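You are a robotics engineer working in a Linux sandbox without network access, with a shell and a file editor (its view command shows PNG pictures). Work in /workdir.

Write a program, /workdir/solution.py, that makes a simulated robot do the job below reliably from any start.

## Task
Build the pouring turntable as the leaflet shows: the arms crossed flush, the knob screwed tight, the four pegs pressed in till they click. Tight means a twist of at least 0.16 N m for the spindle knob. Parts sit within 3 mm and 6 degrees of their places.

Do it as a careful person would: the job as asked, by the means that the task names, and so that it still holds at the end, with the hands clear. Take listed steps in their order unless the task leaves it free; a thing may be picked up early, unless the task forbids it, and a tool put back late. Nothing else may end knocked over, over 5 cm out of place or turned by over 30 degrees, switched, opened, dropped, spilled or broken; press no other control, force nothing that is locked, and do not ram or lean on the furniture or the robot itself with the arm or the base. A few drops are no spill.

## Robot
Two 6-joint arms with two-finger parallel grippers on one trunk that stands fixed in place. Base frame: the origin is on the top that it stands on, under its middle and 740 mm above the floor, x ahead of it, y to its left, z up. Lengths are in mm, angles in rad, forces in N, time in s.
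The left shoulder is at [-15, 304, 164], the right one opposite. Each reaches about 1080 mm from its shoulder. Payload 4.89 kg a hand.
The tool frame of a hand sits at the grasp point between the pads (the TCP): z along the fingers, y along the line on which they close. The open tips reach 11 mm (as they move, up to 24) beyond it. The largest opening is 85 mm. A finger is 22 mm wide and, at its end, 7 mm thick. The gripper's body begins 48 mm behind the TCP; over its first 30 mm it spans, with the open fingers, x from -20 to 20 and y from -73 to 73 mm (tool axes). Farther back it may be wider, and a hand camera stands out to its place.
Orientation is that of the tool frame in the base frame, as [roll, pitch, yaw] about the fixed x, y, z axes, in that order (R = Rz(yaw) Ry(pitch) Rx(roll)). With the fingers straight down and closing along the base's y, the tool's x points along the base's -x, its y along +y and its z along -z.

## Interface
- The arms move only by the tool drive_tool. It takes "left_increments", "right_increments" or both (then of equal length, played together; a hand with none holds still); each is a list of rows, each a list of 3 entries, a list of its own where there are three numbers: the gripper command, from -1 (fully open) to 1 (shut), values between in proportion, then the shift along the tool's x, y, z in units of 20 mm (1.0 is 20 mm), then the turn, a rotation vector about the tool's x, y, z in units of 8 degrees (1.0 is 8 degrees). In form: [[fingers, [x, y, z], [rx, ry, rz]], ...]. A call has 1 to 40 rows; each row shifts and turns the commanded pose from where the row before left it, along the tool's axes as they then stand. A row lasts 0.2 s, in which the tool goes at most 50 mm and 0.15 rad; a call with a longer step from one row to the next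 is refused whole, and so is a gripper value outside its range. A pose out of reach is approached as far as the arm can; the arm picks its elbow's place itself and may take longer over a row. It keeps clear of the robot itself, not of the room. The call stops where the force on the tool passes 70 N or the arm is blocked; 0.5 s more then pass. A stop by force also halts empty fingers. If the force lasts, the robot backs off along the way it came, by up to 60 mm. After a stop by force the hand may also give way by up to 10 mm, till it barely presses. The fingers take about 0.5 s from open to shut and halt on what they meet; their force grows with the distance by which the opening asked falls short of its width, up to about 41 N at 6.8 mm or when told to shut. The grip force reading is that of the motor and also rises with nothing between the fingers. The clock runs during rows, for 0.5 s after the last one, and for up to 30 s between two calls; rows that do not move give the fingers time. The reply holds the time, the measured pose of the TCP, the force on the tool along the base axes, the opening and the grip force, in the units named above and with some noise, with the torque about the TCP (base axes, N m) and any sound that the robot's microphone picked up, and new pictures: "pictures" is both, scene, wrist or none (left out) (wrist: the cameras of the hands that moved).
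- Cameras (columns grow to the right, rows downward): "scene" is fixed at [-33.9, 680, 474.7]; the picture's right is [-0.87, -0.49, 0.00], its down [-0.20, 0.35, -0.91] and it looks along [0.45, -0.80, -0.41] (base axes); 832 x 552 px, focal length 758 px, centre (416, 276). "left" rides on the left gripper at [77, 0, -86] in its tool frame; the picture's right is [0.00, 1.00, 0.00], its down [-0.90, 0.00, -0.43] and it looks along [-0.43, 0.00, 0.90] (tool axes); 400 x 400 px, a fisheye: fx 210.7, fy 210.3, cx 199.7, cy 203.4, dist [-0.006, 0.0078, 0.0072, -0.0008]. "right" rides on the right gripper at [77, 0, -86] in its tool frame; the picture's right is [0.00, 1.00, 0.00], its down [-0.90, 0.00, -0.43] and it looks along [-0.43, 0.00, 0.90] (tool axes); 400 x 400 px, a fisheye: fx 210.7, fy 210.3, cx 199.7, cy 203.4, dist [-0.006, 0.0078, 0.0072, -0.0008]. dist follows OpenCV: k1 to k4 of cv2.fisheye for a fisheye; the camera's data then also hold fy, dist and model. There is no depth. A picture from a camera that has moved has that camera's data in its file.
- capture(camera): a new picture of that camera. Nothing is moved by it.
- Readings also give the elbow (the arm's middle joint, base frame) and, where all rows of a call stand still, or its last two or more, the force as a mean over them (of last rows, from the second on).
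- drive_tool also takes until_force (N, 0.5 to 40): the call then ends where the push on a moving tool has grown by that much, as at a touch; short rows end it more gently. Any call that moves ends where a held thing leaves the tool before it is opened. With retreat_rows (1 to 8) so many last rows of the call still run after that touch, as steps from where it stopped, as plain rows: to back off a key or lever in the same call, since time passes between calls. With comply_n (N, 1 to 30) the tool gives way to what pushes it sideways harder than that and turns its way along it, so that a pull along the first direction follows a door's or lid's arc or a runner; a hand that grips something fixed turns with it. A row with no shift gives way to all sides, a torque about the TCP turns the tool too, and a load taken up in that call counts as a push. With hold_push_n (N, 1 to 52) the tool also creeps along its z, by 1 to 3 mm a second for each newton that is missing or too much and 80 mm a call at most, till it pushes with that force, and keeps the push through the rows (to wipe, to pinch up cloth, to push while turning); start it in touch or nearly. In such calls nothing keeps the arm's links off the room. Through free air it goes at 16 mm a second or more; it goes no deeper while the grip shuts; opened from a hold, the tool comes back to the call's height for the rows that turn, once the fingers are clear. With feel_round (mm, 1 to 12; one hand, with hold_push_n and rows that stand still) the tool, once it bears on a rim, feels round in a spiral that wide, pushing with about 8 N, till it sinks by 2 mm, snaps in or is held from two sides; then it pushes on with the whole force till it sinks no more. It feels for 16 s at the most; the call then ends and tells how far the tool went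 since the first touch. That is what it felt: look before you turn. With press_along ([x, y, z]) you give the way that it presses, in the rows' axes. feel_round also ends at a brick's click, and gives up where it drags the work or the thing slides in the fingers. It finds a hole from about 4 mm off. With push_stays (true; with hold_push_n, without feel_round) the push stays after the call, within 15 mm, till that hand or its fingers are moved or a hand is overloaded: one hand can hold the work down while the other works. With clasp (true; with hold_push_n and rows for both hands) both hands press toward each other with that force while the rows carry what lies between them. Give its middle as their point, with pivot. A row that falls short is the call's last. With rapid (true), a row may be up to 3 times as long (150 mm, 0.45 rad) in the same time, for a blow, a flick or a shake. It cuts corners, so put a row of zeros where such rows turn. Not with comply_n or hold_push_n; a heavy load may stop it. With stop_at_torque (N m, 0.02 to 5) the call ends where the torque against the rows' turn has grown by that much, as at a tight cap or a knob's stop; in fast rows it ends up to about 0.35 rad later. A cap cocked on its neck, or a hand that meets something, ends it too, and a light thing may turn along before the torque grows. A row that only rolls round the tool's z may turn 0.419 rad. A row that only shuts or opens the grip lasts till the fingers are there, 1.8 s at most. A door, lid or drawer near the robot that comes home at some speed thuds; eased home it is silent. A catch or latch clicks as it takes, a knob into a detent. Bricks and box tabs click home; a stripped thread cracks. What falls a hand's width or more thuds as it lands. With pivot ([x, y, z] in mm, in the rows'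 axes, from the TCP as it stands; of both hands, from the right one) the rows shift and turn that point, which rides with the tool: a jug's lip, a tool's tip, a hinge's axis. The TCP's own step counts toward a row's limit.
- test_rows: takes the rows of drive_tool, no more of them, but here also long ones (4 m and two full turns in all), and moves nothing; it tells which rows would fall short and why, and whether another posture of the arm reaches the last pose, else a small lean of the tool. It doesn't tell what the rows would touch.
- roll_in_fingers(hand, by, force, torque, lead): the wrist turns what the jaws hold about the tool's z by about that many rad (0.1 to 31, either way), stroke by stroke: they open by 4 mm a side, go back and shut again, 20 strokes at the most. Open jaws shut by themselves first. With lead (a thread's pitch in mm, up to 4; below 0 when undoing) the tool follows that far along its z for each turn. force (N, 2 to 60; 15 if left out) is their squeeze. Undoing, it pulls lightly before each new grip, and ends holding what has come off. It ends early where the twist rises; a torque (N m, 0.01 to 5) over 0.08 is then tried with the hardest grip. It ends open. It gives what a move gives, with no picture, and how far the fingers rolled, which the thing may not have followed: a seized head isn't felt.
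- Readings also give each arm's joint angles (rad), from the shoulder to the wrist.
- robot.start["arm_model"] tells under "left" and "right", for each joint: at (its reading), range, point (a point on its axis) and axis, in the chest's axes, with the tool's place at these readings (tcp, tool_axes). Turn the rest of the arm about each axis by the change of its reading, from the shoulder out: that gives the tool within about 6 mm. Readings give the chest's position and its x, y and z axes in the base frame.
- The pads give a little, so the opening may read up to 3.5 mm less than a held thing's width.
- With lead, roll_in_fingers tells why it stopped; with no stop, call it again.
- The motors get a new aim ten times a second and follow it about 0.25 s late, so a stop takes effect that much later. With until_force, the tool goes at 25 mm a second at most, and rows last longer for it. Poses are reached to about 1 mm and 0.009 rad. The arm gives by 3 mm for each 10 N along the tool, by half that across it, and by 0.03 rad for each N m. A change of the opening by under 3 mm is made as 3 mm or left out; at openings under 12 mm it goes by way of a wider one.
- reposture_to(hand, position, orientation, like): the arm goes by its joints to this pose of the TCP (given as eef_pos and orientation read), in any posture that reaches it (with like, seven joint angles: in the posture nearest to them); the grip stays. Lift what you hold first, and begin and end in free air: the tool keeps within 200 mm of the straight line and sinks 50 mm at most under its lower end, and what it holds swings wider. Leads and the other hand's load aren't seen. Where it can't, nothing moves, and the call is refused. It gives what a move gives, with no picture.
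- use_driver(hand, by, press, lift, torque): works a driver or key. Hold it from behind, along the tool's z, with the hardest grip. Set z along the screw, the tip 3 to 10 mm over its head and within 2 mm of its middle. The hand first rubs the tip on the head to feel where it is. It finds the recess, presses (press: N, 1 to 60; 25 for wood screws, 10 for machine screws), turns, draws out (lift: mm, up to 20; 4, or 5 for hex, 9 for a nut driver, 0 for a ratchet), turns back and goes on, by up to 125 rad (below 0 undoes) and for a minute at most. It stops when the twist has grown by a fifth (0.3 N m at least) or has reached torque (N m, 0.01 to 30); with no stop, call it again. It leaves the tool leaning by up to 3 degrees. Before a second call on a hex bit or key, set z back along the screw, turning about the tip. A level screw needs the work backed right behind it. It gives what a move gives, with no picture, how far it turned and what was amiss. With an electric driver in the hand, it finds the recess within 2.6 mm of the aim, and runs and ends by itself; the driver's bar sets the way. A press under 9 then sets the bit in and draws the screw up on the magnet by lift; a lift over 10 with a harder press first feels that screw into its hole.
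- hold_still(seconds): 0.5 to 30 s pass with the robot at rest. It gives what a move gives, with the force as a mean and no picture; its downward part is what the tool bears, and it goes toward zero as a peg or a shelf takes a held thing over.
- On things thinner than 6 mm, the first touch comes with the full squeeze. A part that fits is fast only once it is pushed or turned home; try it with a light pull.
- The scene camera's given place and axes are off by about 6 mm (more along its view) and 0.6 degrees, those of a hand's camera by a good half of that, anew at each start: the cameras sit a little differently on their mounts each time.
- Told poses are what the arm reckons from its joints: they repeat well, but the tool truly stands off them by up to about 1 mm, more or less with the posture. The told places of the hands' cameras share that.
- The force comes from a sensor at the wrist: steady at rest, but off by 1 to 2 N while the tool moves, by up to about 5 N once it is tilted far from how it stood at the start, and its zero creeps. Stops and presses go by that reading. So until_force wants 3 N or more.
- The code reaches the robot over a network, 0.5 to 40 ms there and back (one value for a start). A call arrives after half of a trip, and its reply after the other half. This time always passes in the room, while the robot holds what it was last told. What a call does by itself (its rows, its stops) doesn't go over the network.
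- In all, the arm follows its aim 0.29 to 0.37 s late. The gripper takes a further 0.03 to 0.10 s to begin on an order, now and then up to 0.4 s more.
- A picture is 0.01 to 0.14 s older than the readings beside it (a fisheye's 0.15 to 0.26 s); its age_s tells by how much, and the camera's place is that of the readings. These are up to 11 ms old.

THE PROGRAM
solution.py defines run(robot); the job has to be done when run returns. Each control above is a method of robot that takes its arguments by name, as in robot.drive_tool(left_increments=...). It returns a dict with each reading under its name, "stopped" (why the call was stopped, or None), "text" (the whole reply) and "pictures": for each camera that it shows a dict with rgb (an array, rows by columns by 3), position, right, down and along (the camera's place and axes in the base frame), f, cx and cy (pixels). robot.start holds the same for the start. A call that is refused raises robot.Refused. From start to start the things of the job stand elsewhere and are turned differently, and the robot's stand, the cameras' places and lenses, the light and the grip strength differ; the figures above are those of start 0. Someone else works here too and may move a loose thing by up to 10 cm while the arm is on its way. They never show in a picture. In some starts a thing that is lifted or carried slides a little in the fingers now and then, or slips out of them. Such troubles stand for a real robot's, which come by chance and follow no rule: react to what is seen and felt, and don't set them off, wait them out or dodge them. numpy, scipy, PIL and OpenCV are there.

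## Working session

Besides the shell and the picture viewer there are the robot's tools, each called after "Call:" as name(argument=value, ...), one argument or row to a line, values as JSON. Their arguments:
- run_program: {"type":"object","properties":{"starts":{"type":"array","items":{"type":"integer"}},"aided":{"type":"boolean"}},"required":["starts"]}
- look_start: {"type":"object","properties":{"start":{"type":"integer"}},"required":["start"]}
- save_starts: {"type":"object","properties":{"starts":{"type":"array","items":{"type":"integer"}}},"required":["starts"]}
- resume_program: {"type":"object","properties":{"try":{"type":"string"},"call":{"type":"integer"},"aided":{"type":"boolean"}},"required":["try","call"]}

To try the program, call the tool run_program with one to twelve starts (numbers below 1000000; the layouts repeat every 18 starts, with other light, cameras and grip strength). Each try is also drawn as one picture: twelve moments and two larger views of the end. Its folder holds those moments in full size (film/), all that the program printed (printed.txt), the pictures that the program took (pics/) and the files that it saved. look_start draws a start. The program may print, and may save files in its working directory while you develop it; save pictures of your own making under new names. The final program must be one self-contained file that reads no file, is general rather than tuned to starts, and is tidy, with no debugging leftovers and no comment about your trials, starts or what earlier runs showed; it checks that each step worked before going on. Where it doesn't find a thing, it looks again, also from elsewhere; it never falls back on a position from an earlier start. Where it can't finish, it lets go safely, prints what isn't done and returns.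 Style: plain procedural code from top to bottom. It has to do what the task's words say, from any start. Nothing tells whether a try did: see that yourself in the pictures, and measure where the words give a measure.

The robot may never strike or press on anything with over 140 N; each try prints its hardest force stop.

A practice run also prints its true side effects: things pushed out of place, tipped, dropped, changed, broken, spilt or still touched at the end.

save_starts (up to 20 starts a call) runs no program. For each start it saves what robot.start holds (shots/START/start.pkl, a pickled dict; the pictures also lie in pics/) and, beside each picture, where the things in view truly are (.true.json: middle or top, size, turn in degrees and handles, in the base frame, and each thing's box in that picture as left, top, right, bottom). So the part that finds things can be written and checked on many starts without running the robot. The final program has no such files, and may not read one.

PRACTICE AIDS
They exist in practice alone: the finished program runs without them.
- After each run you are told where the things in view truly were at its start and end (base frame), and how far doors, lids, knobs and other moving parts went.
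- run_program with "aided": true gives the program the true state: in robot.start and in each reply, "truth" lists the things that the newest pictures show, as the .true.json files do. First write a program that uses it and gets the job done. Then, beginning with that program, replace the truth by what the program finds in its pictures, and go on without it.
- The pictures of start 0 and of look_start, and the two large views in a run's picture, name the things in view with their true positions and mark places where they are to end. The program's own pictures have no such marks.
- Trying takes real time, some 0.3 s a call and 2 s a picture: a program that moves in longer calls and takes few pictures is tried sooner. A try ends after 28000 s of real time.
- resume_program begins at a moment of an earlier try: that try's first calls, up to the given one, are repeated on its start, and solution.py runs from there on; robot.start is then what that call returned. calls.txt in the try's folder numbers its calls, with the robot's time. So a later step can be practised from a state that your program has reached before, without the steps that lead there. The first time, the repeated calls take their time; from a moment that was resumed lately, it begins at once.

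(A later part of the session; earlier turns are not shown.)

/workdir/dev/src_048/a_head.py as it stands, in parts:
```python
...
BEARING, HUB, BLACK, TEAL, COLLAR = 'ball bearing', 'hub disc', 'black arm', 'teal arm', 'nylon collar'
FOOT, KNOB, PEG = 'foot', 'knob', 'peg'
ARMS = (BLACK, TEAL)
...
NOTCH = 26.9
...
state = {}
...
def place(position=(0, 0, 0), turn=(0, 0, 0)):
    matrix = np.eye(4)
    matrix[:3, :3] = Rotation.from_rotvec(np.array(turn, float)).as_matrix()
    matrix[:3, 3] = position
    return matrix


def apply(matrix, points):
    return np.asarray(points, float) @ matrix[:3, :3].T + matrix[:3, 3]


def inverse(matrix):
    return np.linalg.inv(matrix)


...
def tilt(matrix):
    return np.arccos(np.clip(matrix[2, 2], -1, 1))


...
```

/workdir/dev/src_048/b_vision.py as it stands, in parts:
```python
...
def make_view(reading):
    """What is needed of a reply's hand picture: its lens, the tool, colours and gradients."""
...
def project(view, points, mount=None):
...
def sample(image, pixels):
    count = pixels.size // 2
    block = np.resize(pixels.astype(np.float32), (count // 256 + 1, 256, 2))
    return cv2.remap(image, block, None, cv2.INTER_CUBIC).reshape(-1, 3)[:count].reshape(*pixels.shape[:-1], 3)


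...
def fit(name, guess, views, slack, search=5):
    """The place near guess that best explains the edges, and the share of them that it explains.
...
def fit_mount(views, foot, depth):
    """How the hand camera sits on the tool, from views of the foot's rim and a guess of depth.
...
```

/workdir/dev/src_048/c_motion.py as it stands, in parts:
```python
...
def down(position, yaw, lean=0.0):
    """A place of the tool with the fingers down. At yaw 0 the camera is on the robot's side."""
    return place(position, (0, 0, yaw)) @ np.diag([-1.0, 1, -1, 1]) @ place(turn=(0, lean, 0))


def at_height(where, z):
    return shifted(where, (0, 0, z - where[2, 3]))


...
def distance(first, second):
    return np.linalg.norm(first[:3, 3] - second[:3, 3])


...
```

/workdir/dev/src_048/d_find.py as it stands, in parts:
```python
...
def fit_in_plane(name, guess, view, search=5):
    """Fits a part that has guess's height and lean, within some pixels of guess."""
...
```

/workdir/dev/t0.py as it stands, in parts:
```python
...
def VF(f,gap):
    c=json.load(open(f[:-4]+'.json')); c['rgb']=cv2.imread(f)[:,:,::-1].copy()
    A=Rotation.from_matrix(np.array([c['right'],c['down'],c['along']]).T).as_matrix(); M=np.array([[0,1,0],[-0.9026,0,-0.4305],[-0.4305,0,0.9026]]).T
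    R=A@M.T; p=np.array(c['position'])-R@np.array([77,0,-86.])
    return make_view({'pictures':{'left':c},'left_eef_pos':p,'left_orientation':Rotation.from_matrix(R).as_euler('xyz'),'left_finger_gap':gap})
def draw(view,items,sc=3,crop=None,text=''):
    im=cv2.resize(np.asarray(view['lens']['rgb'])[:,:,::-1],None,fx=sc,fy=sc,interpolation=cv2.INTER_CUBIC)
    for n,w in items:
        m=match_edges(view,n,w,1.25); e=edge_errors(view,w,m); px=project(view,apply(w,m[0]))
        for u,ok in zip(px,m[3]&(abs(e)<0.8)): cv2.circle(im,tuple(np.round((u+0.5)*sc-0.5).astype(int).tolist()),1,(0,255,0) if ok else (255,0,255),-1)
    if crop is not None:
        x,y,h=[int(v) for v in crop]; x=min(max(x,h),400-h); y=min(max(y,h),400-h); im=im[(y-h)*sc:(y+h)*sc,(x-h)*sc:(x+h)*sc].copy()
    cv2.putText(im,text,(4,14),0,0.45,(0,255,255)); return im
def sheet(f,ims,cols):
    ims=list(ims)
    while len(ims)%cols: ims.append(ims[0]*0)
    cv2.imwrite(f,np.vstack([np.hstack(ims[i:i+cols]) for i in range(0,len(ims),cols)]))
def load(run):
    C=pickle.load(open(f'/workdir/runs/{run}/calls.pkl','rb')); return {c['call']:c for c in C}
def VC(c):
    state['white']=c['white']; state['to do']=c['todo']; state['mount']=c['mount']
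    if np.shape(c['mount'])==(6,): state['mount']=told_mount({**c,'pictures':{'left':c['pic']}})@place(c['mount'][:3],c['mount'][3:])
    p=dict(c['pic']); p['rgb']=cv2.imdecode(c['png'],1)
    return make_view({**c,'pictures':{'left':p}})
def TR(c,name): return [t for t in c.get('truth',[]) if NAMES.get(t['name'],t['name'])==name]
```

```bash
cd /workdir; cat runs/048_start101/calls.txt | cut -c1-200 | sed -n 28,125p; ls runs/048_start101/pics | grep png | tr '\n' ' '
```

```text
28 73.4 s drive_tool
29 73.5 s test_rows
30 77.1 s drive_tool
31 78.0 s drive_tool
32 80.0 s drive_tool
33 81.0 s drive_tool
34 82.7 s drive_tool
35 83.9 s drive_tool
36 87.8 s drive_tool
37 89.2 s drive_tool
38 90.3 s drive_tool
39 95.8 s drive_tool
40 96.8 s drive_tool
41 98.4 s drive_tool
42 100.0 s drive_tool
43 103.7 s drive_tool
44 111.5 s test_rows
45 113.5 s drive_tool
46 116.4 s drive_tool
47 123.7 s test_rows
48 125.7 s drive_tool
49 126.6 s drive_tool
50 128.6 s drive_tool
51 129.7 s drive_tool
52 130.7 s drive_tool
53 132.0 s drive_tool
54 132.0 s test_rows
55 133.3 s drive_tool
56 134.2 s drive_tool
57 136.2 s drive_tool
58 137.3 s drive_tool
59 138.3 s drive_tool
60 140.0 s drive_tool
61 141.7 s drive_tool
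62 147.0 s drive_tool
63 148.6 s drive_tool
64 150.5 s drive_tool
65 152.0 s drive_tool
66 154.0 s drive_tool
67 155.7 s drive_tool
68 163.2 s test_rows
69 165.2 s drive_tool
70 166.1 s drive_tool
71 168.1 s drive_tool
72 169.2 s drive_tool
73 170.9 s drive_tool
74 172.6 s drive_tool
75 174.0 s drive_tool
76 175.6 s drive_tool
77 176.8 s drive_tool
78 179.9 s drive_tool
79 183.0 s drive_tool
80 192.7 s test_rows
81 194.9 s drive_tool
82 198.4 s drive_tool
83 200.4 s drive_tool
84 201.4 s drive_tool
85 204.9 s drive_tool
86 207.9 s drive_tool
87 211.7 s drive_tool
88 213.1 s drive_tool
89 214.3 s drive_tool
90 217.1 s drive_tool
91 218.2 s drive_tool
92 219.7 s drive_tool
93 220.7 s drive_tool
94 224.6 s drive_tool
95 225.7 s drive_tool
96 226.7 s drive_tool
97 228.3 s drive_tool
98 229.8 s drive_tool
99 229.8 s test_rows
100 233.2 s drive_tool
101 234.2 s drive_tool
102 236.2 s drive_tool
103 237.2 s drive_tool
104 238.9 s drive_tool
105 240.7 s drive_tool
106 241.2 s drive_tool
107 242.9 s drive_tool
108 244.5 s drive_tool
109 247.3 s drive_tool
110 250.5 s drive_tool
111 254.3 s test_rows
112 256.3 s drive_tool
113 257.2 s drive_tool
114 259.3 s drive_tool
115 260.3 s drive_tool
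116 262.0 s drive_tool
117 263.7 s drive_tool
118 267.0 s drive_tool
119 268.5 s drive_tool
120 269.8 s drive_tool
121 272.4 s drive_tool
122 273.4 s drive_tool
123 275.4 s drive_tool
124 276.4 s drive_tool
125 293.8 s drive_tool
000_left.png 000_right.png 000_scene.png 005_left.png 006_left.png 007_left.png 009_left.png 010_left.png 012_left.png 013_left.png 015_left.png 016_left.png 018_left.png 019_left.png 023_left.png 027_left.png 028_left.png 030_left.png 032_left.png 036_left.png 040_left.png 044_left.png 045_left.png 048_left.png 050_left.png 054_left.png 057_left.png 061_left.png 062_left.png 065_left.png 069_left.png 073_left.png 077_left.png 079_left.png 087_left.png 090_left.png 094_left.png 095_left.png 097_left.png 101_left.png 102_left.png 105_left.png 108_left.png 109_left.png 112_left.png 113_left.png 117_left.png 119_left.png 122_left.png 127_left.png 130_left.png 131_left.png 133_left.png 137_left.png 138_left.png 140_left.png 144_left.png 145_left.png 147_left.png 148_left.png 152_left.png 154_left.png 158_left.png 161_left.png 165_left.png 167_left.png 168_left.png 171_left.png 173_left.png 177_left.png 180_left.png 184_left.png 186_left.png 187_left.png 190_left.png 192_left.png 196_left.png 199_left.png 203_left.png 210_left.png 211_left.png 214_left.png 217_left.png 218_left.png 220_left.png 221_left.png 224_left.png 226_left.png 230_left.png 233_left.png 237_left.png 239_left.png 240_left.png 243_left.png 245_left.png 249_left.png 252_left.png 255_left.png 258_left.png 259_left.png 262_left.png 264_left.png 267_left.png 271_left.png 274_left.png 282_left.png 283_left.png 285_left.png 288_left.png 289_left.png 291_left.png 292_left.png 295_left.png 297_left.png 301_left.png 304_left.png 308_left.png 310_left.png 311_left.png 314_left.png 316_left.png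 319_left.png 323_left.png 326_left.png 328_left.png 329_left.png 332_left.png 334_left.png 338_left.png 341_left.png 344_left.png 351_left.png 353_left.png 355_left.png 358_left.png 359_left.png 361_left.png 362_left.png 365_left.png 367_left.png 371_left.png 374_left.png 377_left.png 379_left.png 380_left.png 383_left.png 385_left.png 388_left.png 392_left.png 395_left.png 397_left.png 398_left.png 401_left.png 403_left.png 407_left.png 410_left.png 413_left.png 420_left.png 421_left.png 423_left.png 427_left.png 428_left.png 430_left.png 431_left.png 434_left.png 436_left.png 439_left.png 442_left.png 445_left.png 448_left.png 449_left.png 452_left.png 454_left.png 457_left.png 460_left.png 463_left.png 465_left.png 466_left.png 469_left.png 471_left.png 475_left.png 478_left.png 481_left.png 488_left.png 
```

View /workdir/runs/048_start101/film.png

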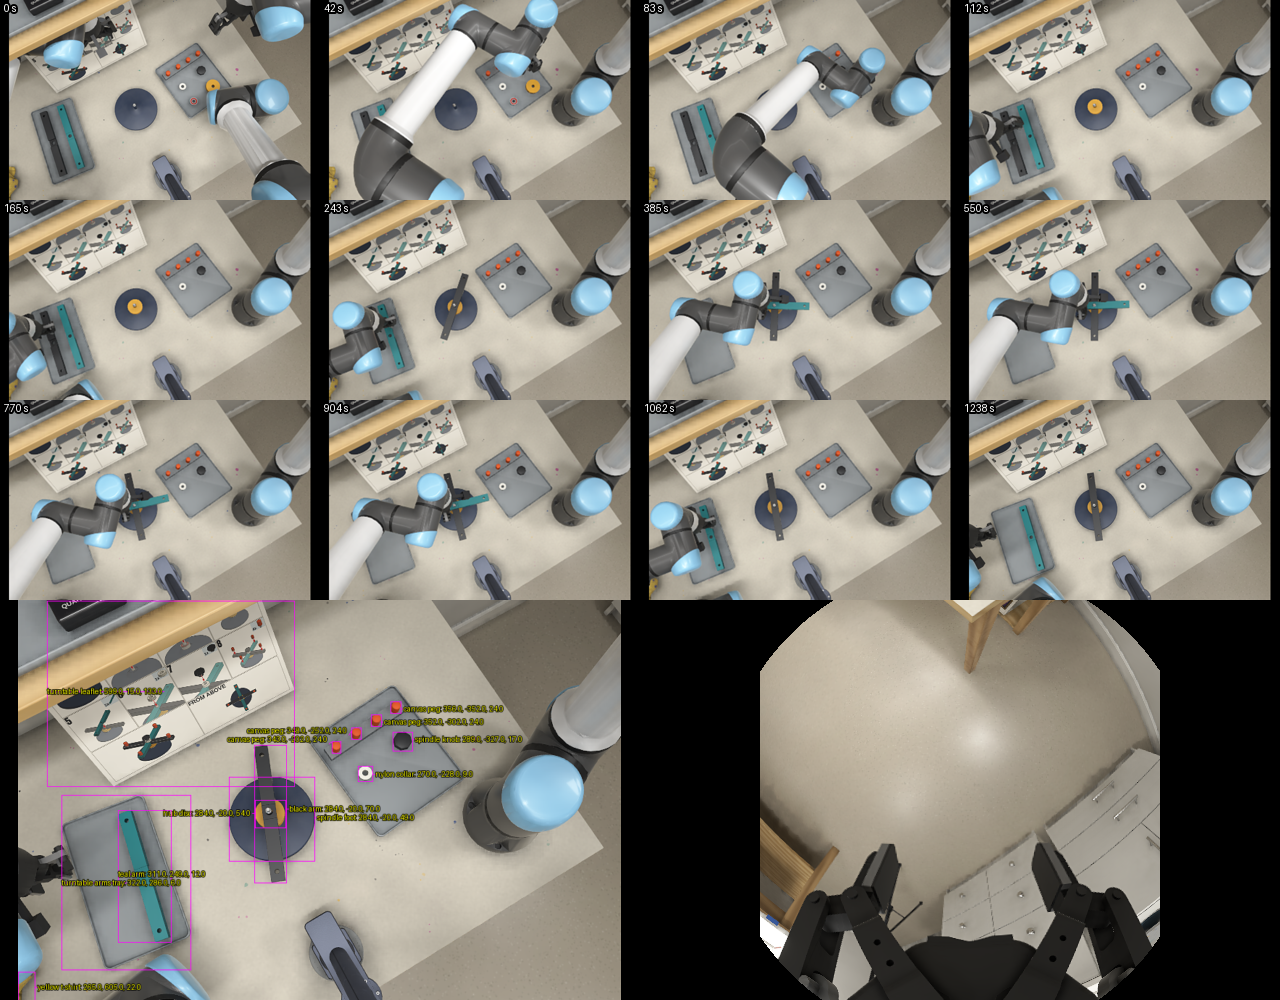

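```bash
cd /workdir; python3 - <<'E'
import cv2,numpy as np,glob,json
fs=sorted(glob.glob('runs/048_start101/pics/*left.png'))
sel=[f for f in fs if 50<=int(f.split('/')[-1][:3])<=148]
ims=[]
for f in sel:
    im=cv2.imread(f); cv2.putText(im,f.split('/')[-1][:3],(4,20),0,0.7,(0,255,255),2); ims.append(cv2.resize(im,(320,320)))
while len(ims)%6: ims.append(ims[0]*0)
cv2.imwrite('dev/o.png',np.vstack([np.hstack(ims[i:i+6]) for i in range(0,len(ims),6)]))
E
ls runs/048_start101/film
```

```text
00_0s.png
01_42s.png
02_83s.png
03_112s.png
04_165s.png
05_243s.png
06_385s.png
07_550s.png
08_770s.png
09_904s.png
10_1062s.png
11_1238s.png
```

View /workdir/dev/o.png

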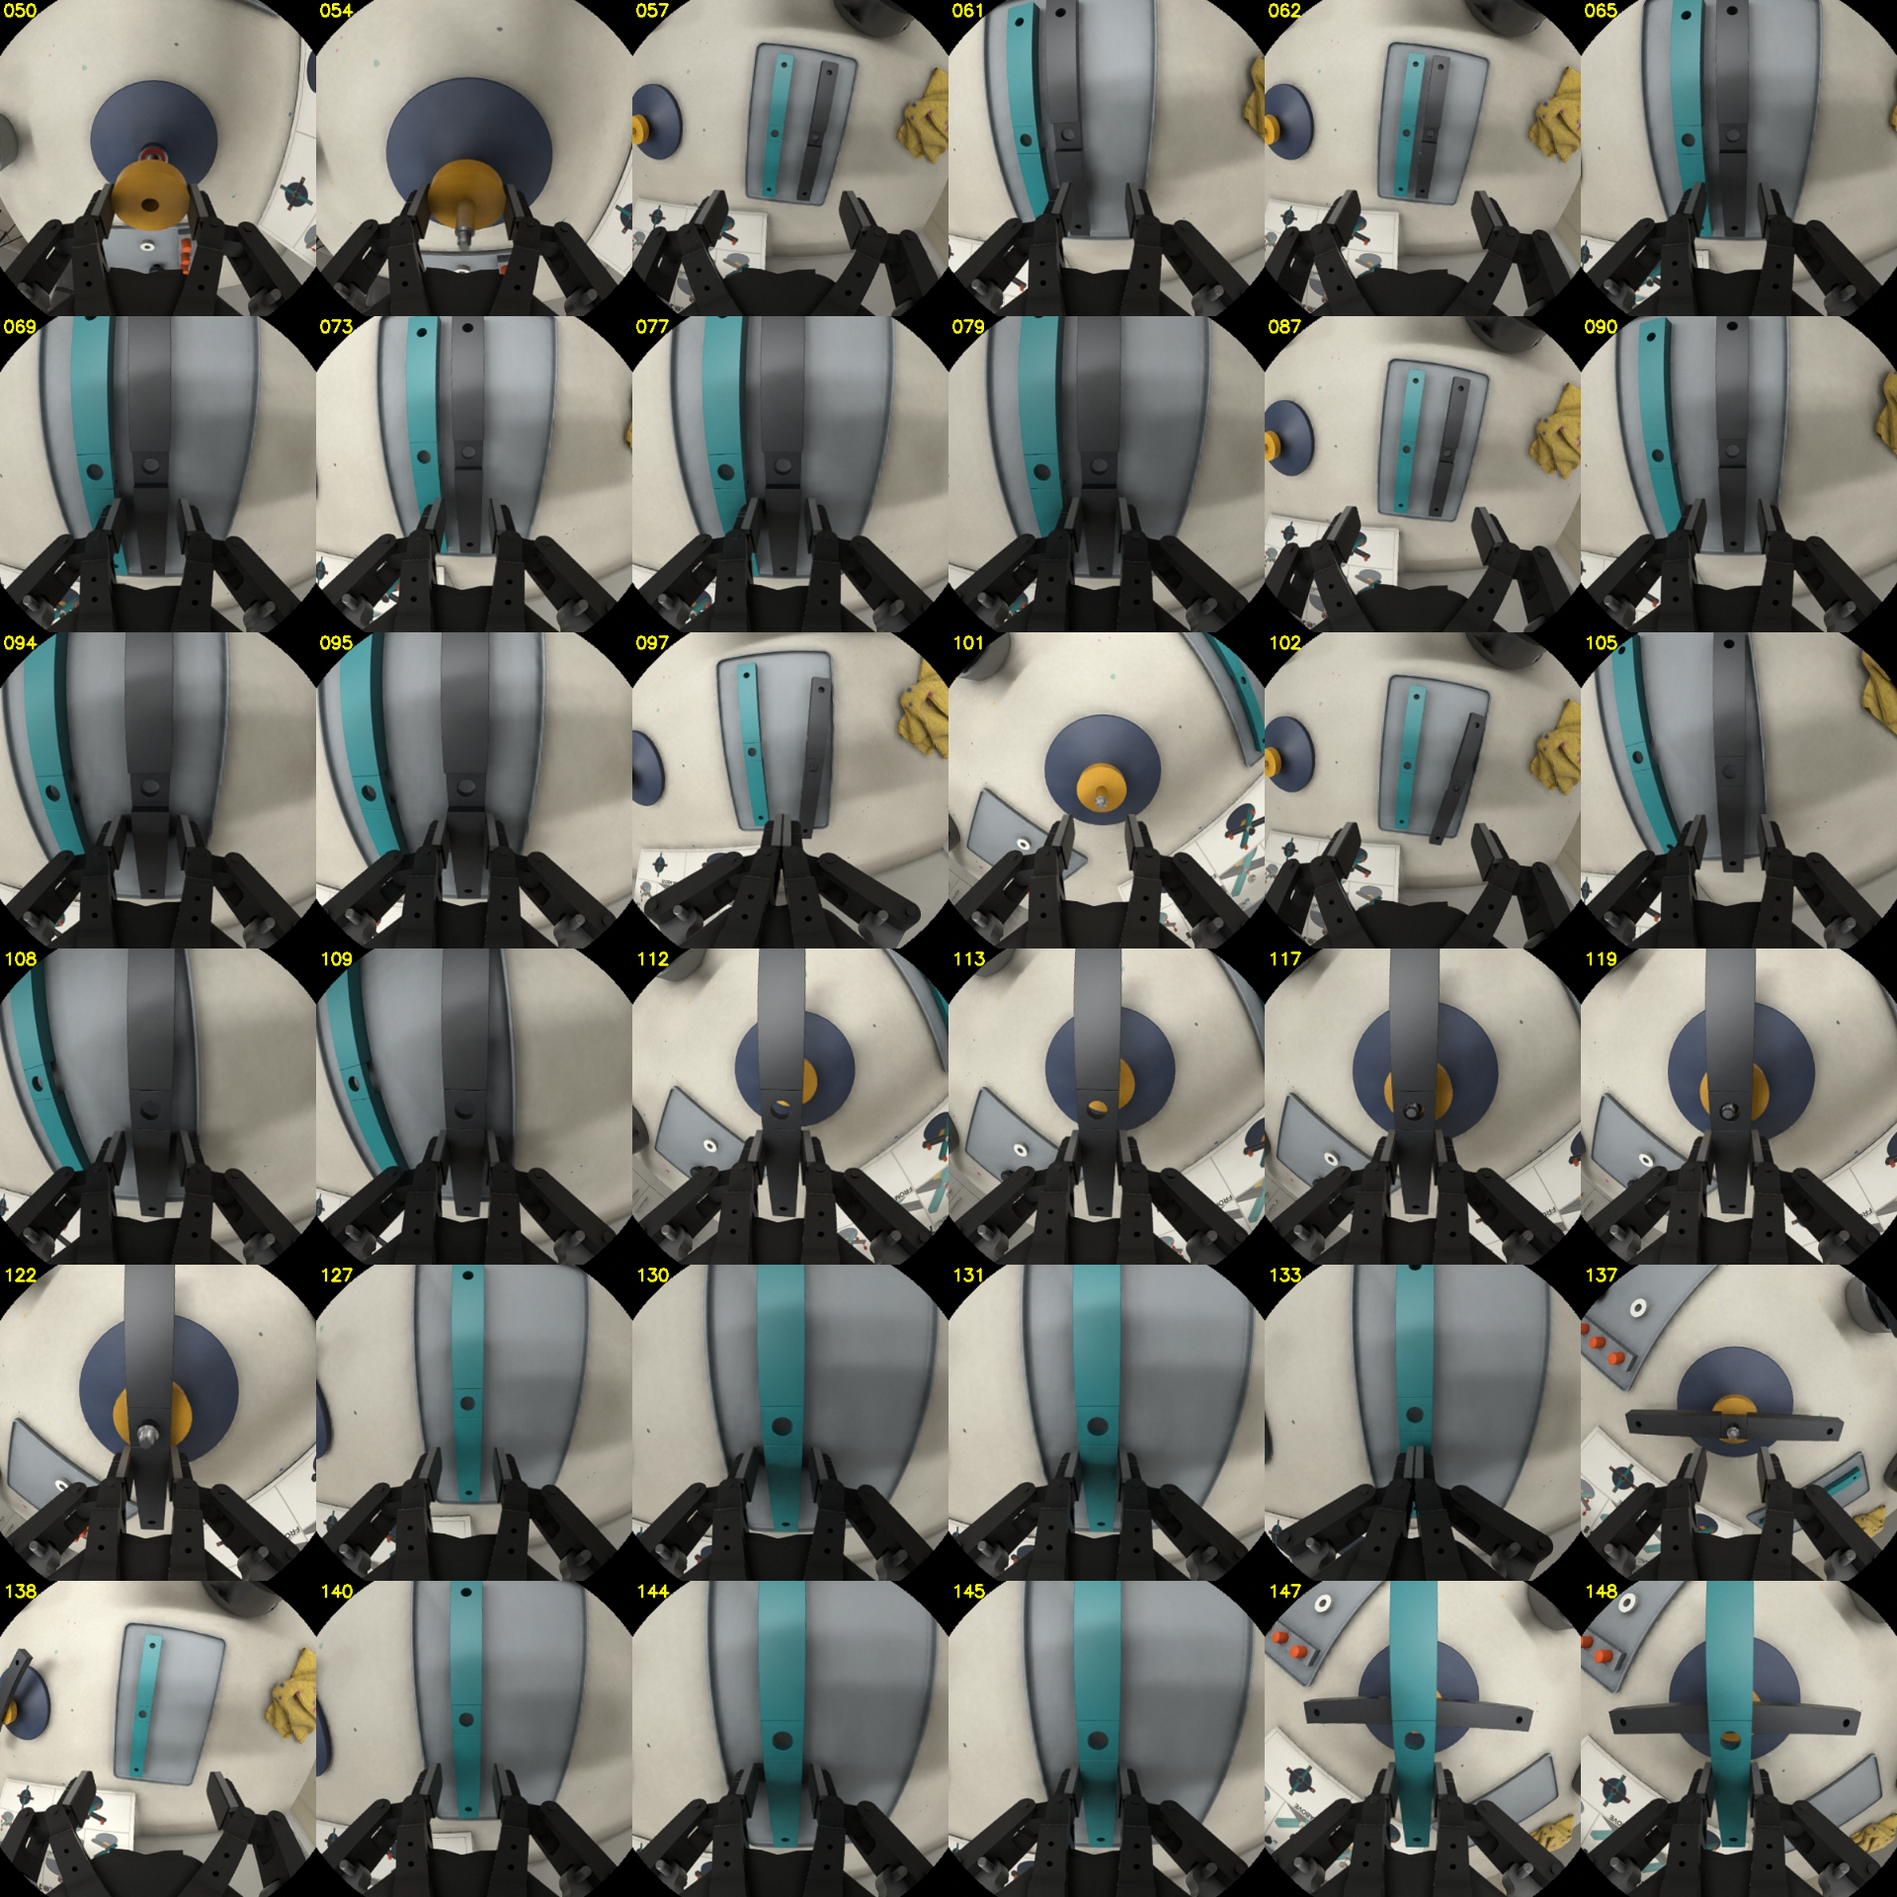

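```bash
cd /workdir; cat > dev/x7.py <<'E'
exec(open('/workdir/dev/t0.py').read())
run='048_start101'
fs=sorted(glob.glob(f'/workdir/runs/{run}/pics/*left.png'))
P={int(f.split('/')[-1][:3]):f for f in fs}
M=np.array([[0,1,0],[-0.9026,0,-0.4305],[-0.4305,0,0.9026]]).T
told=place((77,0,-86)); told[:3,:3]=Rotation.from_matrix(M).as_matrix()
state['mount']=told; state['to do']=[BLACK,KNOB]
VF(P[5],85)
told_mount=lambda r: told
class R: start=None
state['robot']=R
views=[VF(P[k],85) for k in (6,7,9,10,12,13,15,16,18)]
e,state['mount'],foot=min([fit_mount(views,place((285,-21,49)),d) for d in (-9,-6,-3,0,3,6,9)],key=lambda r:r[0])
print(e,state['mount'][:3,3],foot[:3,3])
ims=[]
for k,n in ((95,BLACK),(109,BLACK),(112,BLACK),(113,BLACK),(145,TEAL),(147,TEAL)):
    v=VF(P[k],26)
    up=v['tool']@down((32,0,18),0)
    o=[]
    for turn in (0,np.pi):
        w,q=fit_in_plane(n,up@place(turn=(-turn,0,0)),v,2); o.append(round(q,2))
        ims.append(draw(v,[(n,w)],4,(190,195,50),f'{k} {turn:.0f} {q:.2f}'))
    print(k,n,o)
sheet('dev/o.png',ims,4)
E
python3 dev/x7.py; grep -h -B2 "righting_turn" runs/0*/log.txt | grep -v "^--" | awk '/fit upright/{q[++n%2]=$(NF-2)} /righting_turn/{print $3, q[(n-1)%2], q[n%2], $NF}' | tr -d '][' | sort | uniq -c | awk '{print $2,$3,$4,$5}' | tr '\n' ';'
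```

```text
0.1093677934301477 [ 77.24   4.56 -82.42] [284.48 -19.93  49.  ]
95 black arm [0.86, 0.68]
109 black arm [0.59, 0.7]
112 black arm [0.65, 0.67]
113 black arm [0.62, 0.63]
145 teal arm [0.83, 0.64]
147 teal arm [0.84, 0.71]
black 0.56 0.75 3.14;black 0.62 0.72 3.14;black 0.65 0.75 3.14;black 0.68 0.52 0;black 0.68 0.84 3.14;black 0.73 0.60 0;black 0.77 0.64 0;black 0.78 0.64 0;black 0.79 0.63 0;black 0.80 0.56 0;black 0.82 0.61 0;black 0.82 0.69 0;black 0.83 0.43 0;black 0.83 0.50 0;black 0.84 0.52 0;black 0.84 0.59 0;black 0.84 0.64 0;black 0.84 0.68 0;black 0.85 0.63 0;black 0.86 0.61 0;black 0.87 0.55 0;black 0.87 0.58 0;black 0.87 0.64 0;black 0.87 0.68 0;black 0.88 0.62 0;black 0.88 0.63 0;black 0.88 0.67 0;black 0.89 0.63 0;black 0.89 0.66 0;black 0.90 0.63 0;black 0.91 0.67 0;black 0.91 0.68 0;teal 0.59 0.85 3.14;teal 0.66 0.95 3.14;teal 0.74 0.65 0;teal 0.75 0.81 1.57;teal 0.77 0.62 -1.57;teal 0.78 0.65 0;teal 0.79 0.61 0;teal 0.79 0.63 0;teal 0.80 0.63 0;teal 0.81 0.72 0;teal 0.81 0.84 1.57;teal 0.82 0.63 0;teal 0.83 0.68 0;teal 0.84 0.66 0;teal 0.86 0.61 0;teal 0.86 0.63 0;teal 0.87 0.66 0;teal 0.87 0.71 0;teal 0.88 0.67 0;teal 0.88 0.71 0;teal 0.91 0.65 0;teal 0.91 0.71 0;teal 0.93 0.64 0;teal 0.97 0.74 0;
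```

View /workdir/dev/o.png

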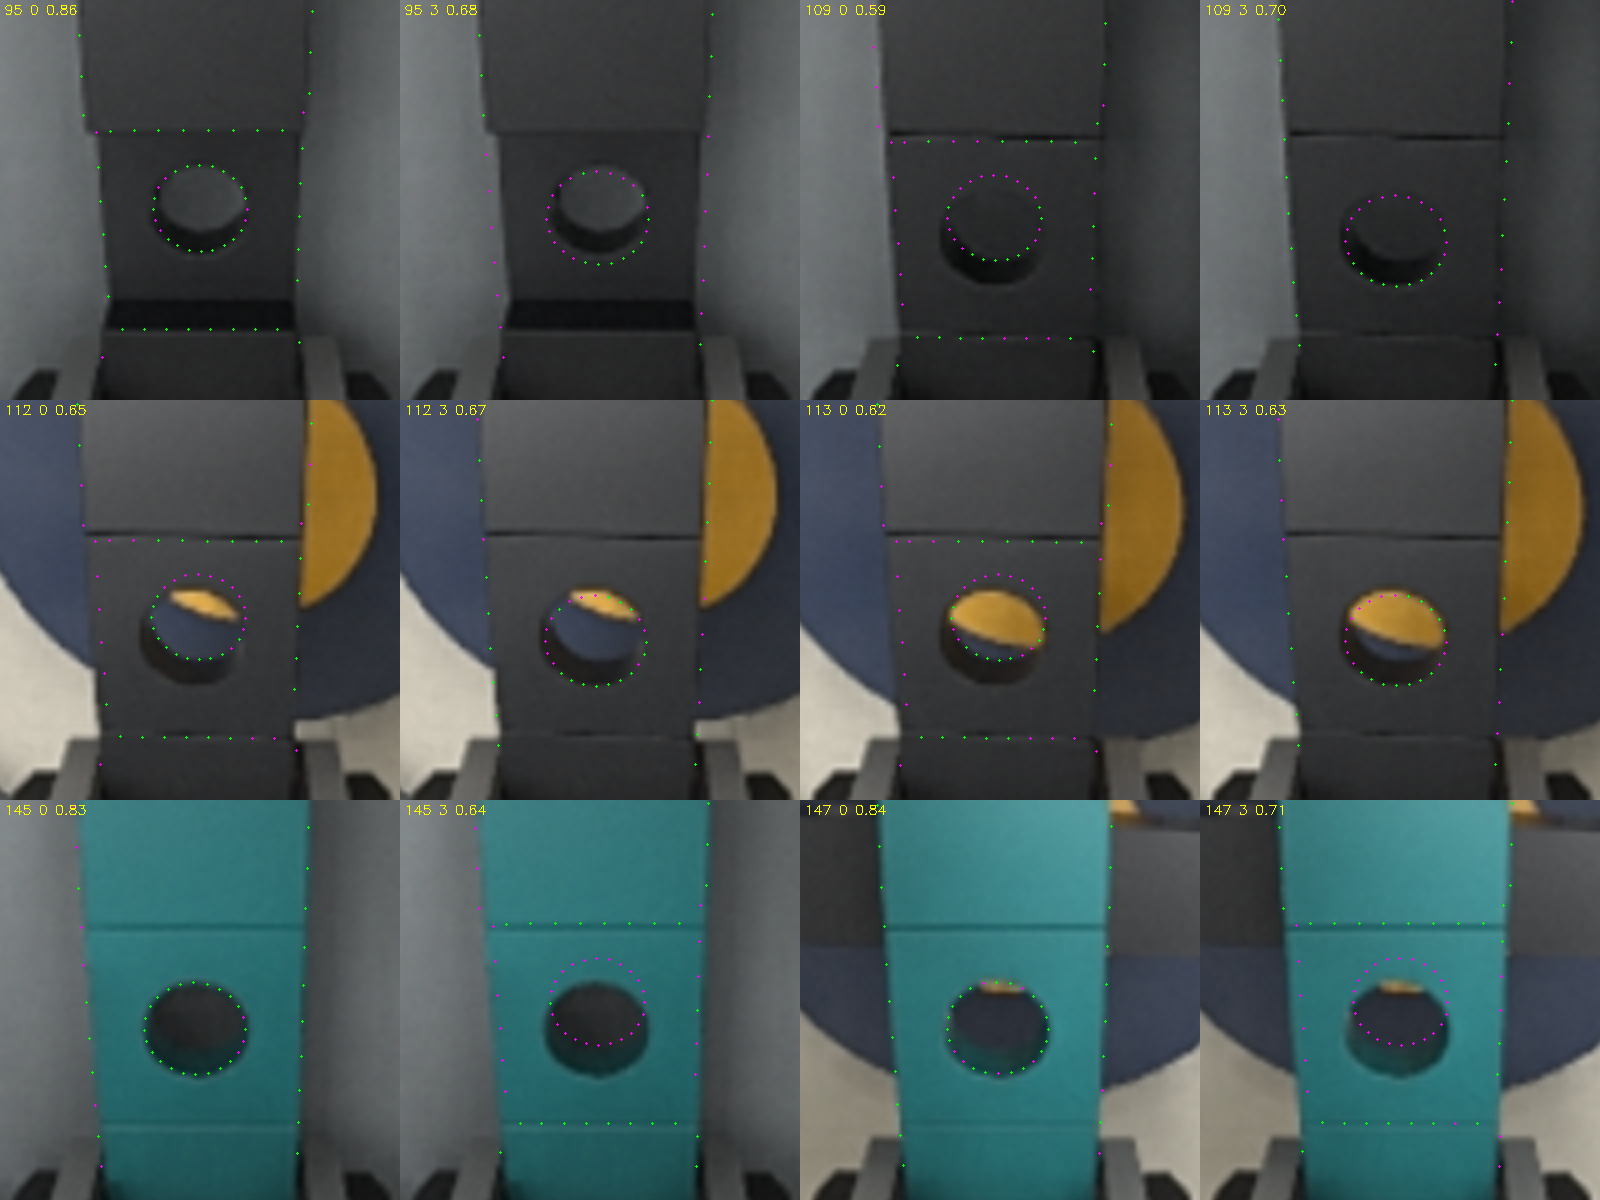

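```bash
cd /workdir; cat > dev/x8.py <<'E'
exec(open('/workdir/dev/t0.py').read())
import os
from multiprocessing import Pool
M=np.array([[0,1,0],[-0.9026,0,-0.4305],[-0.4305,0,0.9026]]).T
told=place((77,0,-86)); told[:3,:3]=Rotation.from_matrix(M).as_matrix()
def told_mount(r): return told
class R: start=None
state['robot']=R
def job(run):
    out=[]
    if os.path.exists(f'/workdir/runs/{run}/calls.pkl'):
        try: C=load(run)
        except Exception: return []
        for k,c in C.items():
            if 'png' in c and c.get('todo') and c['todo'][0] in ARMS and 'left_eef_pos' in c and 24<c['left_finger_gap']<27.5 and c['left_eef_pos'][2]<45 and c['opts'].get('left_increments')==4:
                try: v=VC(c)
                except Exception: continue
                t=TR(c,c['todo'][0])
                out.append((run,k,c['todo'][0],t[0]['tilt'] if t else None,cv2.imencode('.png',np.asarray(v['lens']['rgb']))[1],{a:b for a,b in v['lens'].items() if a!='rgb'},v['tool'],state['mount']))
        return out
    fs=sorted(glob.glob(f'/workdir/runs/{run}/pics/*left.png'))
    if len(fs)<30: return []
    state['mount']=told; state['to do']=[BLACK,KNOB]; state['white']=None
    V=[VF(f,85) for f in fs[1:]]
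    foot=place((*V[1]['tool'][:2,3],49)); foot=fit(FOOT,foot,[V[0]],(10,10,10,0,0,0),10)[0]; foot=at_height(foot,49)
    e,mount,foot=min([fit_mount(V[1:10],foot,d) for d in (-6,0,6)],key=lambda r:r[0])
    if e>0.28: return []
    state['mount']=mount
    for i in range(11,len(V)):
        a,b=V[i-1]['tool'],V[i]['tool']
        if b[2,3]<45 and b[1,3]>150 and distance(a,b)<2:
            v=V[i]; rgb=sample(v['rgb'],project(v,apply(b,[(60,0,10)])))[0]
            out.append((run,int(fs[i+1].split('/')[-1][:3]),TEAL if rgb[1]>1.3*rgb[0] else BLACK,None,cv2.imencode('.png',v['lens']['rgb'])[1],{a:b for a,b in v['lens'].items() if a!='rgb'},b,mount))
    return out
runs=[os.path.basename(d) for d in sorted(glob.glob('/workdir/runs/0*')) if os.path.basename(d)[:3]>='014']
with Pool(2) as P: D=sum(P.map(job,runs),[])
pickle.dump(D,open('/workdir/dev/grip.pkl','wb')); print(len(D), sum(d[3] is None for d in D), sum((d[3] or 0)>90 for d in D))
E
time OMP_NUM_THREADS=1 OPENBLAS_NUM_THREADS=1 timeout 570 python3 dev/x8.py
```

```text
268 74 13
real	0m42.650s
user	0m51.938s
sys	0m5.335s
```

```bash
cd /workdir; cat > dev/x9.py <<'E'
exec(open('/workdir/dev/t0.py').read())
from multiprocessing import Pool
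D=pickle.load(open('/workdir/dev/grip.pkl','rb'))
def mk(d):
    run,k,n,tl,png,lens,T,mount=d
    state['mount']=mount; state['white']=np.array([200,190,170.]); state['to do']=[n,KNOB]
    return make_view({'pictures':{'left':{**lens,'rgb':cv2.imdecode(png,1)}},'left_eef_pos':T[:3,3],'left_orientation':Rotation.from_matrix(T[:3,:3]).as_euler('xyz'),'left_finger_gap':26})
def job(d):
    run,k,n,tl,png,lens,T,mount=d
    v=mk(d); z=T[2,3]-12 if tilt(T@np.diag([1,-1,-1,1]))<0.03 else 18
    up=T@down((32,0,z),0)
    f=[fit_in_plane(n,up@place(turn=(-t,0,0)),v,2) for t in (0,np.pi)]
    best=max(f,key=lambda r:r[1])[0]
    fr=T@down(apply(inverse(T),best[:3,3]),0)   # x toward the fingers
    ys=np.linspace(-9,9,7)
    def g(pts): return np.median(sample(v['rgb'],project(v,apply(fr,pts))).mean(-1))
    s=np.sign(apply(inverse(fr),T[:3,3])[0])
    wall=g([(s*NOTCH/2,y,zz) for y in ys for zz in (2.5,4,5.5)])
    floor=g([(s*x,y,0) for y in ys for x in (9,10.5)])
    top=g([(s*x,y,8) for y in ys for x in (15.5,17)])
    return run,k,n,tl,f[0][1],f[1][1],wall,floor,top,s,fr
if __name__=='__main__':
    with Pool(2) as P: Rr=P.map(job,D)
    pickle.dump(Rr,open('/workdir/dev/grip2.pkl','wb'))
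    for n in ARMS:
        a=sorted([r for r in Rr if r[2]==n],key=lambda r:r[4]-r[5])
        print(n,len(a))
        for r in a[:22]: print('  ',r[0],r[1],r[3],'dq %.2f'%(r[4]-r[5]),'wall %.0f floor %.0f top %.0f'%r[6:9],'ratio %.2f'%(r[6]/min(r[7],r[8])))
        rr=np.array([r[6]/min(r[7],r[8]) for r in a[22:]]); print('  rest ratio',np.percentile(rr,[0,5,50,95,100]), a[22+rr.argmax()][:2], a[22+rr.argmin()][:2])
E
time OMP_NUM_THREADS=1 OPENBLAS_NUM_THREADS=1 timeout 570 python3 dev/x9.py
```

```text
black arm 145
   040_start53 153 180 dq -0.22 wall 50 floor 51 top 46 ratio 1.09
   040_start53 114 180 dq -0.14 wall 42 floor 43 top 41 ratio 1.01
   032_start48 70 180 dq -0.13 wall 40 floor 42 top 39 ratio 1.02
   048_start101 109 None dq -0.11 wall 36 floor 40 top 36 ratio 1.00
   032_start51 147 0 dq -0.09 wall 34 floor 39 top 24 ratio 1.38
   034_start48 7 180 dq -0.09 wall 43 floor 46 top 42 ratio 1.04
   032_start48 130 2 dq -0.08 wall 36 floor 32 top 31 ratio 1.18
   023_start51 143 0 dq -0.07 wall 38 floor 42 top 30 ratio 1.26
   023_start51 130 0 dq -0.06 wall 37 floor 43 top 27 ratio 1.38
   032_start48 57 180 dq -0.05 wall 46 floor 45 top 47 ratio 1.02
   042_start58 55 180 dq -0.01 wall 42 floor 44 top 42 ratio 1.00
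   032_start51 89 0 dq -0.01 wall 32 floor 37 top 23 ratio 1.43
   032_start51 135 0 dq 0.00 wall 18 floor 32 top 36 ratio 0.58
   014_start21 47 0 dq 0.03 wall 14 floor 33 top 37 ratio 0.43
   032_start51 101 0 dq 0.04 wall 36 floor 40 top 17 ratio 2.14
   032_start51 77 0 dq 0.08 wall 34 floor 38 top 19 ratio 1.74
   046_start1015 75 0 dq 0.09 wall 19 floor 46 top 48 ratio 0.42
   032_start45 142 0 dq 0.10 wall 20 floor 39 top 40 ratio 0.52
   015_start44 50 0 dq 0.11 wall 16 floor 32 top 35 ratio 0.49
   043_start87 71 None dq 0.12 wall 22 floor 38 top 44 ratio 0.59
   014_start21 56 0 dq 0.12 wall 10 floor 31 top 35 ratio 0.33
   014_start27 52 0 dq 0.13 wall 22 floor 44 top 46 ratio 0.50
  rest ratio [0.18 0.35 0.46 0.57 0.62] ('036_start51', 7) ('035_start49', 15)
teal arm 123
   032_start45 235 180 dq -0.35 wall 47 floor 76 top 80 ratio 0.62
   032_start45 223 180 dq -0.33 wall 42 floor 74 top 76 ratio 0.57
   032_start45 358 180 dq -0.32 wall 51 floor 80 top 82 ratio 0.64
   032_start45 210 180 dq -0.30 wall 43 floor 72 top 70 ratio 0.61
   040_start45 236 180 dq -0.20 wall 45 floor 71 top 74 ratio 0.63
   046_start58 95 2 dq -0.11 wall 66 floor 68 top 60 ratio 1.11
   032_start48 217 0 dq -0.01 wall 79 floor 60 top 73 ratio 1.31
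   026_start67 65 0 dq 0.01 wall 80 floor 81 top 75 ratio 1.06
   026_start56 78 0 dq 0.03 wall 74 floor 76 top 68 ratio 1.09
   032_start48 166 0 dq 0.03 wall 87 floor 62 top 80 ratio 1.40
   032_start45 197 180 dq 0.03 wall 66 floor 75 top 49 ratio 1.36
   043_start83 110 None dq 0.04 wall 77 floor 83 top 75 ratio 1.03
   032_start48 177 0 dq 0.05 wall 89 floor 64 top 86 ratio 1.40
   037_start45 16 147 dq 0.07 wall 62 floor 49 top 43 ratio 1.45
   040_start49 200 0 dq 0.09 wall 46 floor 45 top 58 ratio 1.03
   014_start29 72 0 dq 0.09 wall 70 floor 74 top 64 ratio 1.08
   043_start83 94 None dq 0.09 wall 78 floor 80 top 74 ratio 1.05
   048_start108 97 None dq 0.10 wall 88 floor 90 top 85 ratio 1.04
   027_start64 74 0 dq 0.10 wall 82 floor 85 top 79 ratio 1.04
   043_start81 91 None dq 0.12 wall 78 floor 75 top 73 ratio 1.06
   015_start35 65 0 dq 0.12 wall 106 floor 108 top 101 ratio 1.05
   032_start48 242 0 dq 0.13 wall 89 floor 92 top 83 ratio 1.07
  rest ratio [1.02 1.03 1.06 1.09 1.26] ('032_start48', 312) ('046_start58', 108)
real	1m13.580s
user	2m21.504s
sys	0m0.218s
```

```bash
cd /workdir; cat > dev/x10.py <<'E'
exec(open('/workdir/dev/x9.py').read().split("def job")[0])
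Rr=pickle.load(open('/workdir/dev/grip2.pkl','rb'))
print(set(r[9] for r in Rr))
def ratio(view,upright):
    def brightness(x,z):
        return np.median(sample(view['rgb'],project(view,apply(upright,[(x,y,z) for y in (-10,-8,8,10)]))).sum(1))
    return min(max(brightness(x,2.5),brightness(x,5.5))/min(brightness(x-3,0),brightness(x+3,8)) for x in NOTCH/2+np.arange(-3,3.1,0.5))
out=[]
for d,r in zip(D,Rr):
    v=mk(d); out.append((ratio(v,r[10]),d,r))
ims=[]
for n in ARMS:
    a=sorted([o for o in out if o[1][2]==n],key=lambda o:o[0])
    print(n,' '.join('%.2f%s'%(o[0],'*' if (o[1][3] or 0)>90 else '') for o in a))
    odd=[o for o in a if (o[0]>0.7)==(n==BLACK) or 0.66<o[0]<0.9]
    for o in odd:
        im=cv2.imdecode(o[1][4],1)[:,:,::-1][130:270,130:270]; im=cv2.resize((255*(im/255.)**0.6).astype(np.uint8),(300,300))
        cv2.putText(im,f'{o[1][0]} {o[1][1]} t{o[1][3]} {o[0]:.2f}',(2,14),0,0.5,(0,255,255)); ims.append(im)
sheet('dev/o.png',ims,6)
E
python3 dev/x10.py
```

```text
{np.float64(1.0)}
black arm 0.19 0.32 0.33 0.33 0.35 0.35 0.36 0.37 0.38 0.38 0.39 0.39 0.40 0.40 0.40 0.41 0.41 0.41 0.41 0.41 0.41 0.41 0.42 0.42 0.42 0.42 0.42 0.42 0.43 0.43 0.43 0.43 0.43 0.43 0.43 0.43 0.43 0.44 0.44 0.44 0.44 0.44 0.44 0.44 0.44 0.44 0.44 0.44 0.44 0.44 0.44 0.45 0.45 0.45 0.46 0.46 0.47 0.47 0.47 0.47 0.47 0.47 0.47 0.48 0.48 0.48 0.48 0.48 0.48 0.48 0.48 0.49 0.49 0.49 0.49 0.49 0.49 0.49 0.50 0.50 0.50 0.50 0.50 0.51 0.51 0.51 0.51 0.51 0.51 0.51 0.51 0.51 0.51 0.52 0.52 0.52 0.52 0.52 0.53 0.53 0.53 0.53 0.53 0.53 0.53 0.53 0.54 0.54 0.54 0.54 0.54 0.54 0.55 0.55 0.55 0.55 0.55 0.56 0.56 0.56 0.57 0.57 0.57 0.57 0.57 0.57 0.57 0.58 0.58 0.59 0.59 0.59 0.60 0.61 0.63 0.71 0.79 0.96* 0.97* 1.01 1.02* 1.02* 1.03* 1.05* 1.29
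teal arm 0.59* 0.63* 0.64* 0.64* 0.65* 0.65* 0.96 0.97 0.97 0.97 0.97 0.97 0.98 0.98 0.98 0.98 0.98 0.98 0.98 0.98 0.99 0.99 0.99 0.99 0.99 0.99 1.00 1.00 1.00 1.00 1.00 1.00 1.00 1.00 1.01 1.01 1.01 1.01 1.01 1.01 1.01 1.01 1.01 1.01 1.01 1.01 1.02 1.02 1.02 1.02 1.02 1.02 1.02 1.02 1.02 1.02 1.02 1.02 1.02 1.02 1.03 1.03 1.03 1.03 1.03 1.03 1.03 1.03 1.03 1.03 1.03 1.03 1.03 1.03 1.03 1.04 1.04 1.04 1.04 1.04 1.04 1.04 1.04 1.04 1.04 1.04 1.04 1.04 1.04 1.05 1.05 1.05 1.05 1.05 1.05 1.05 1.05 1.05 1.05 1.05 1.05 1.05 1.05 1.06 1.06 1.06 1.06 1.06 1.06 1.06 1.06 1.06 1.06 1.06 1.06 1.07 1.07 1.07 1.07 1.09 1.10 1.10* 1.10
```

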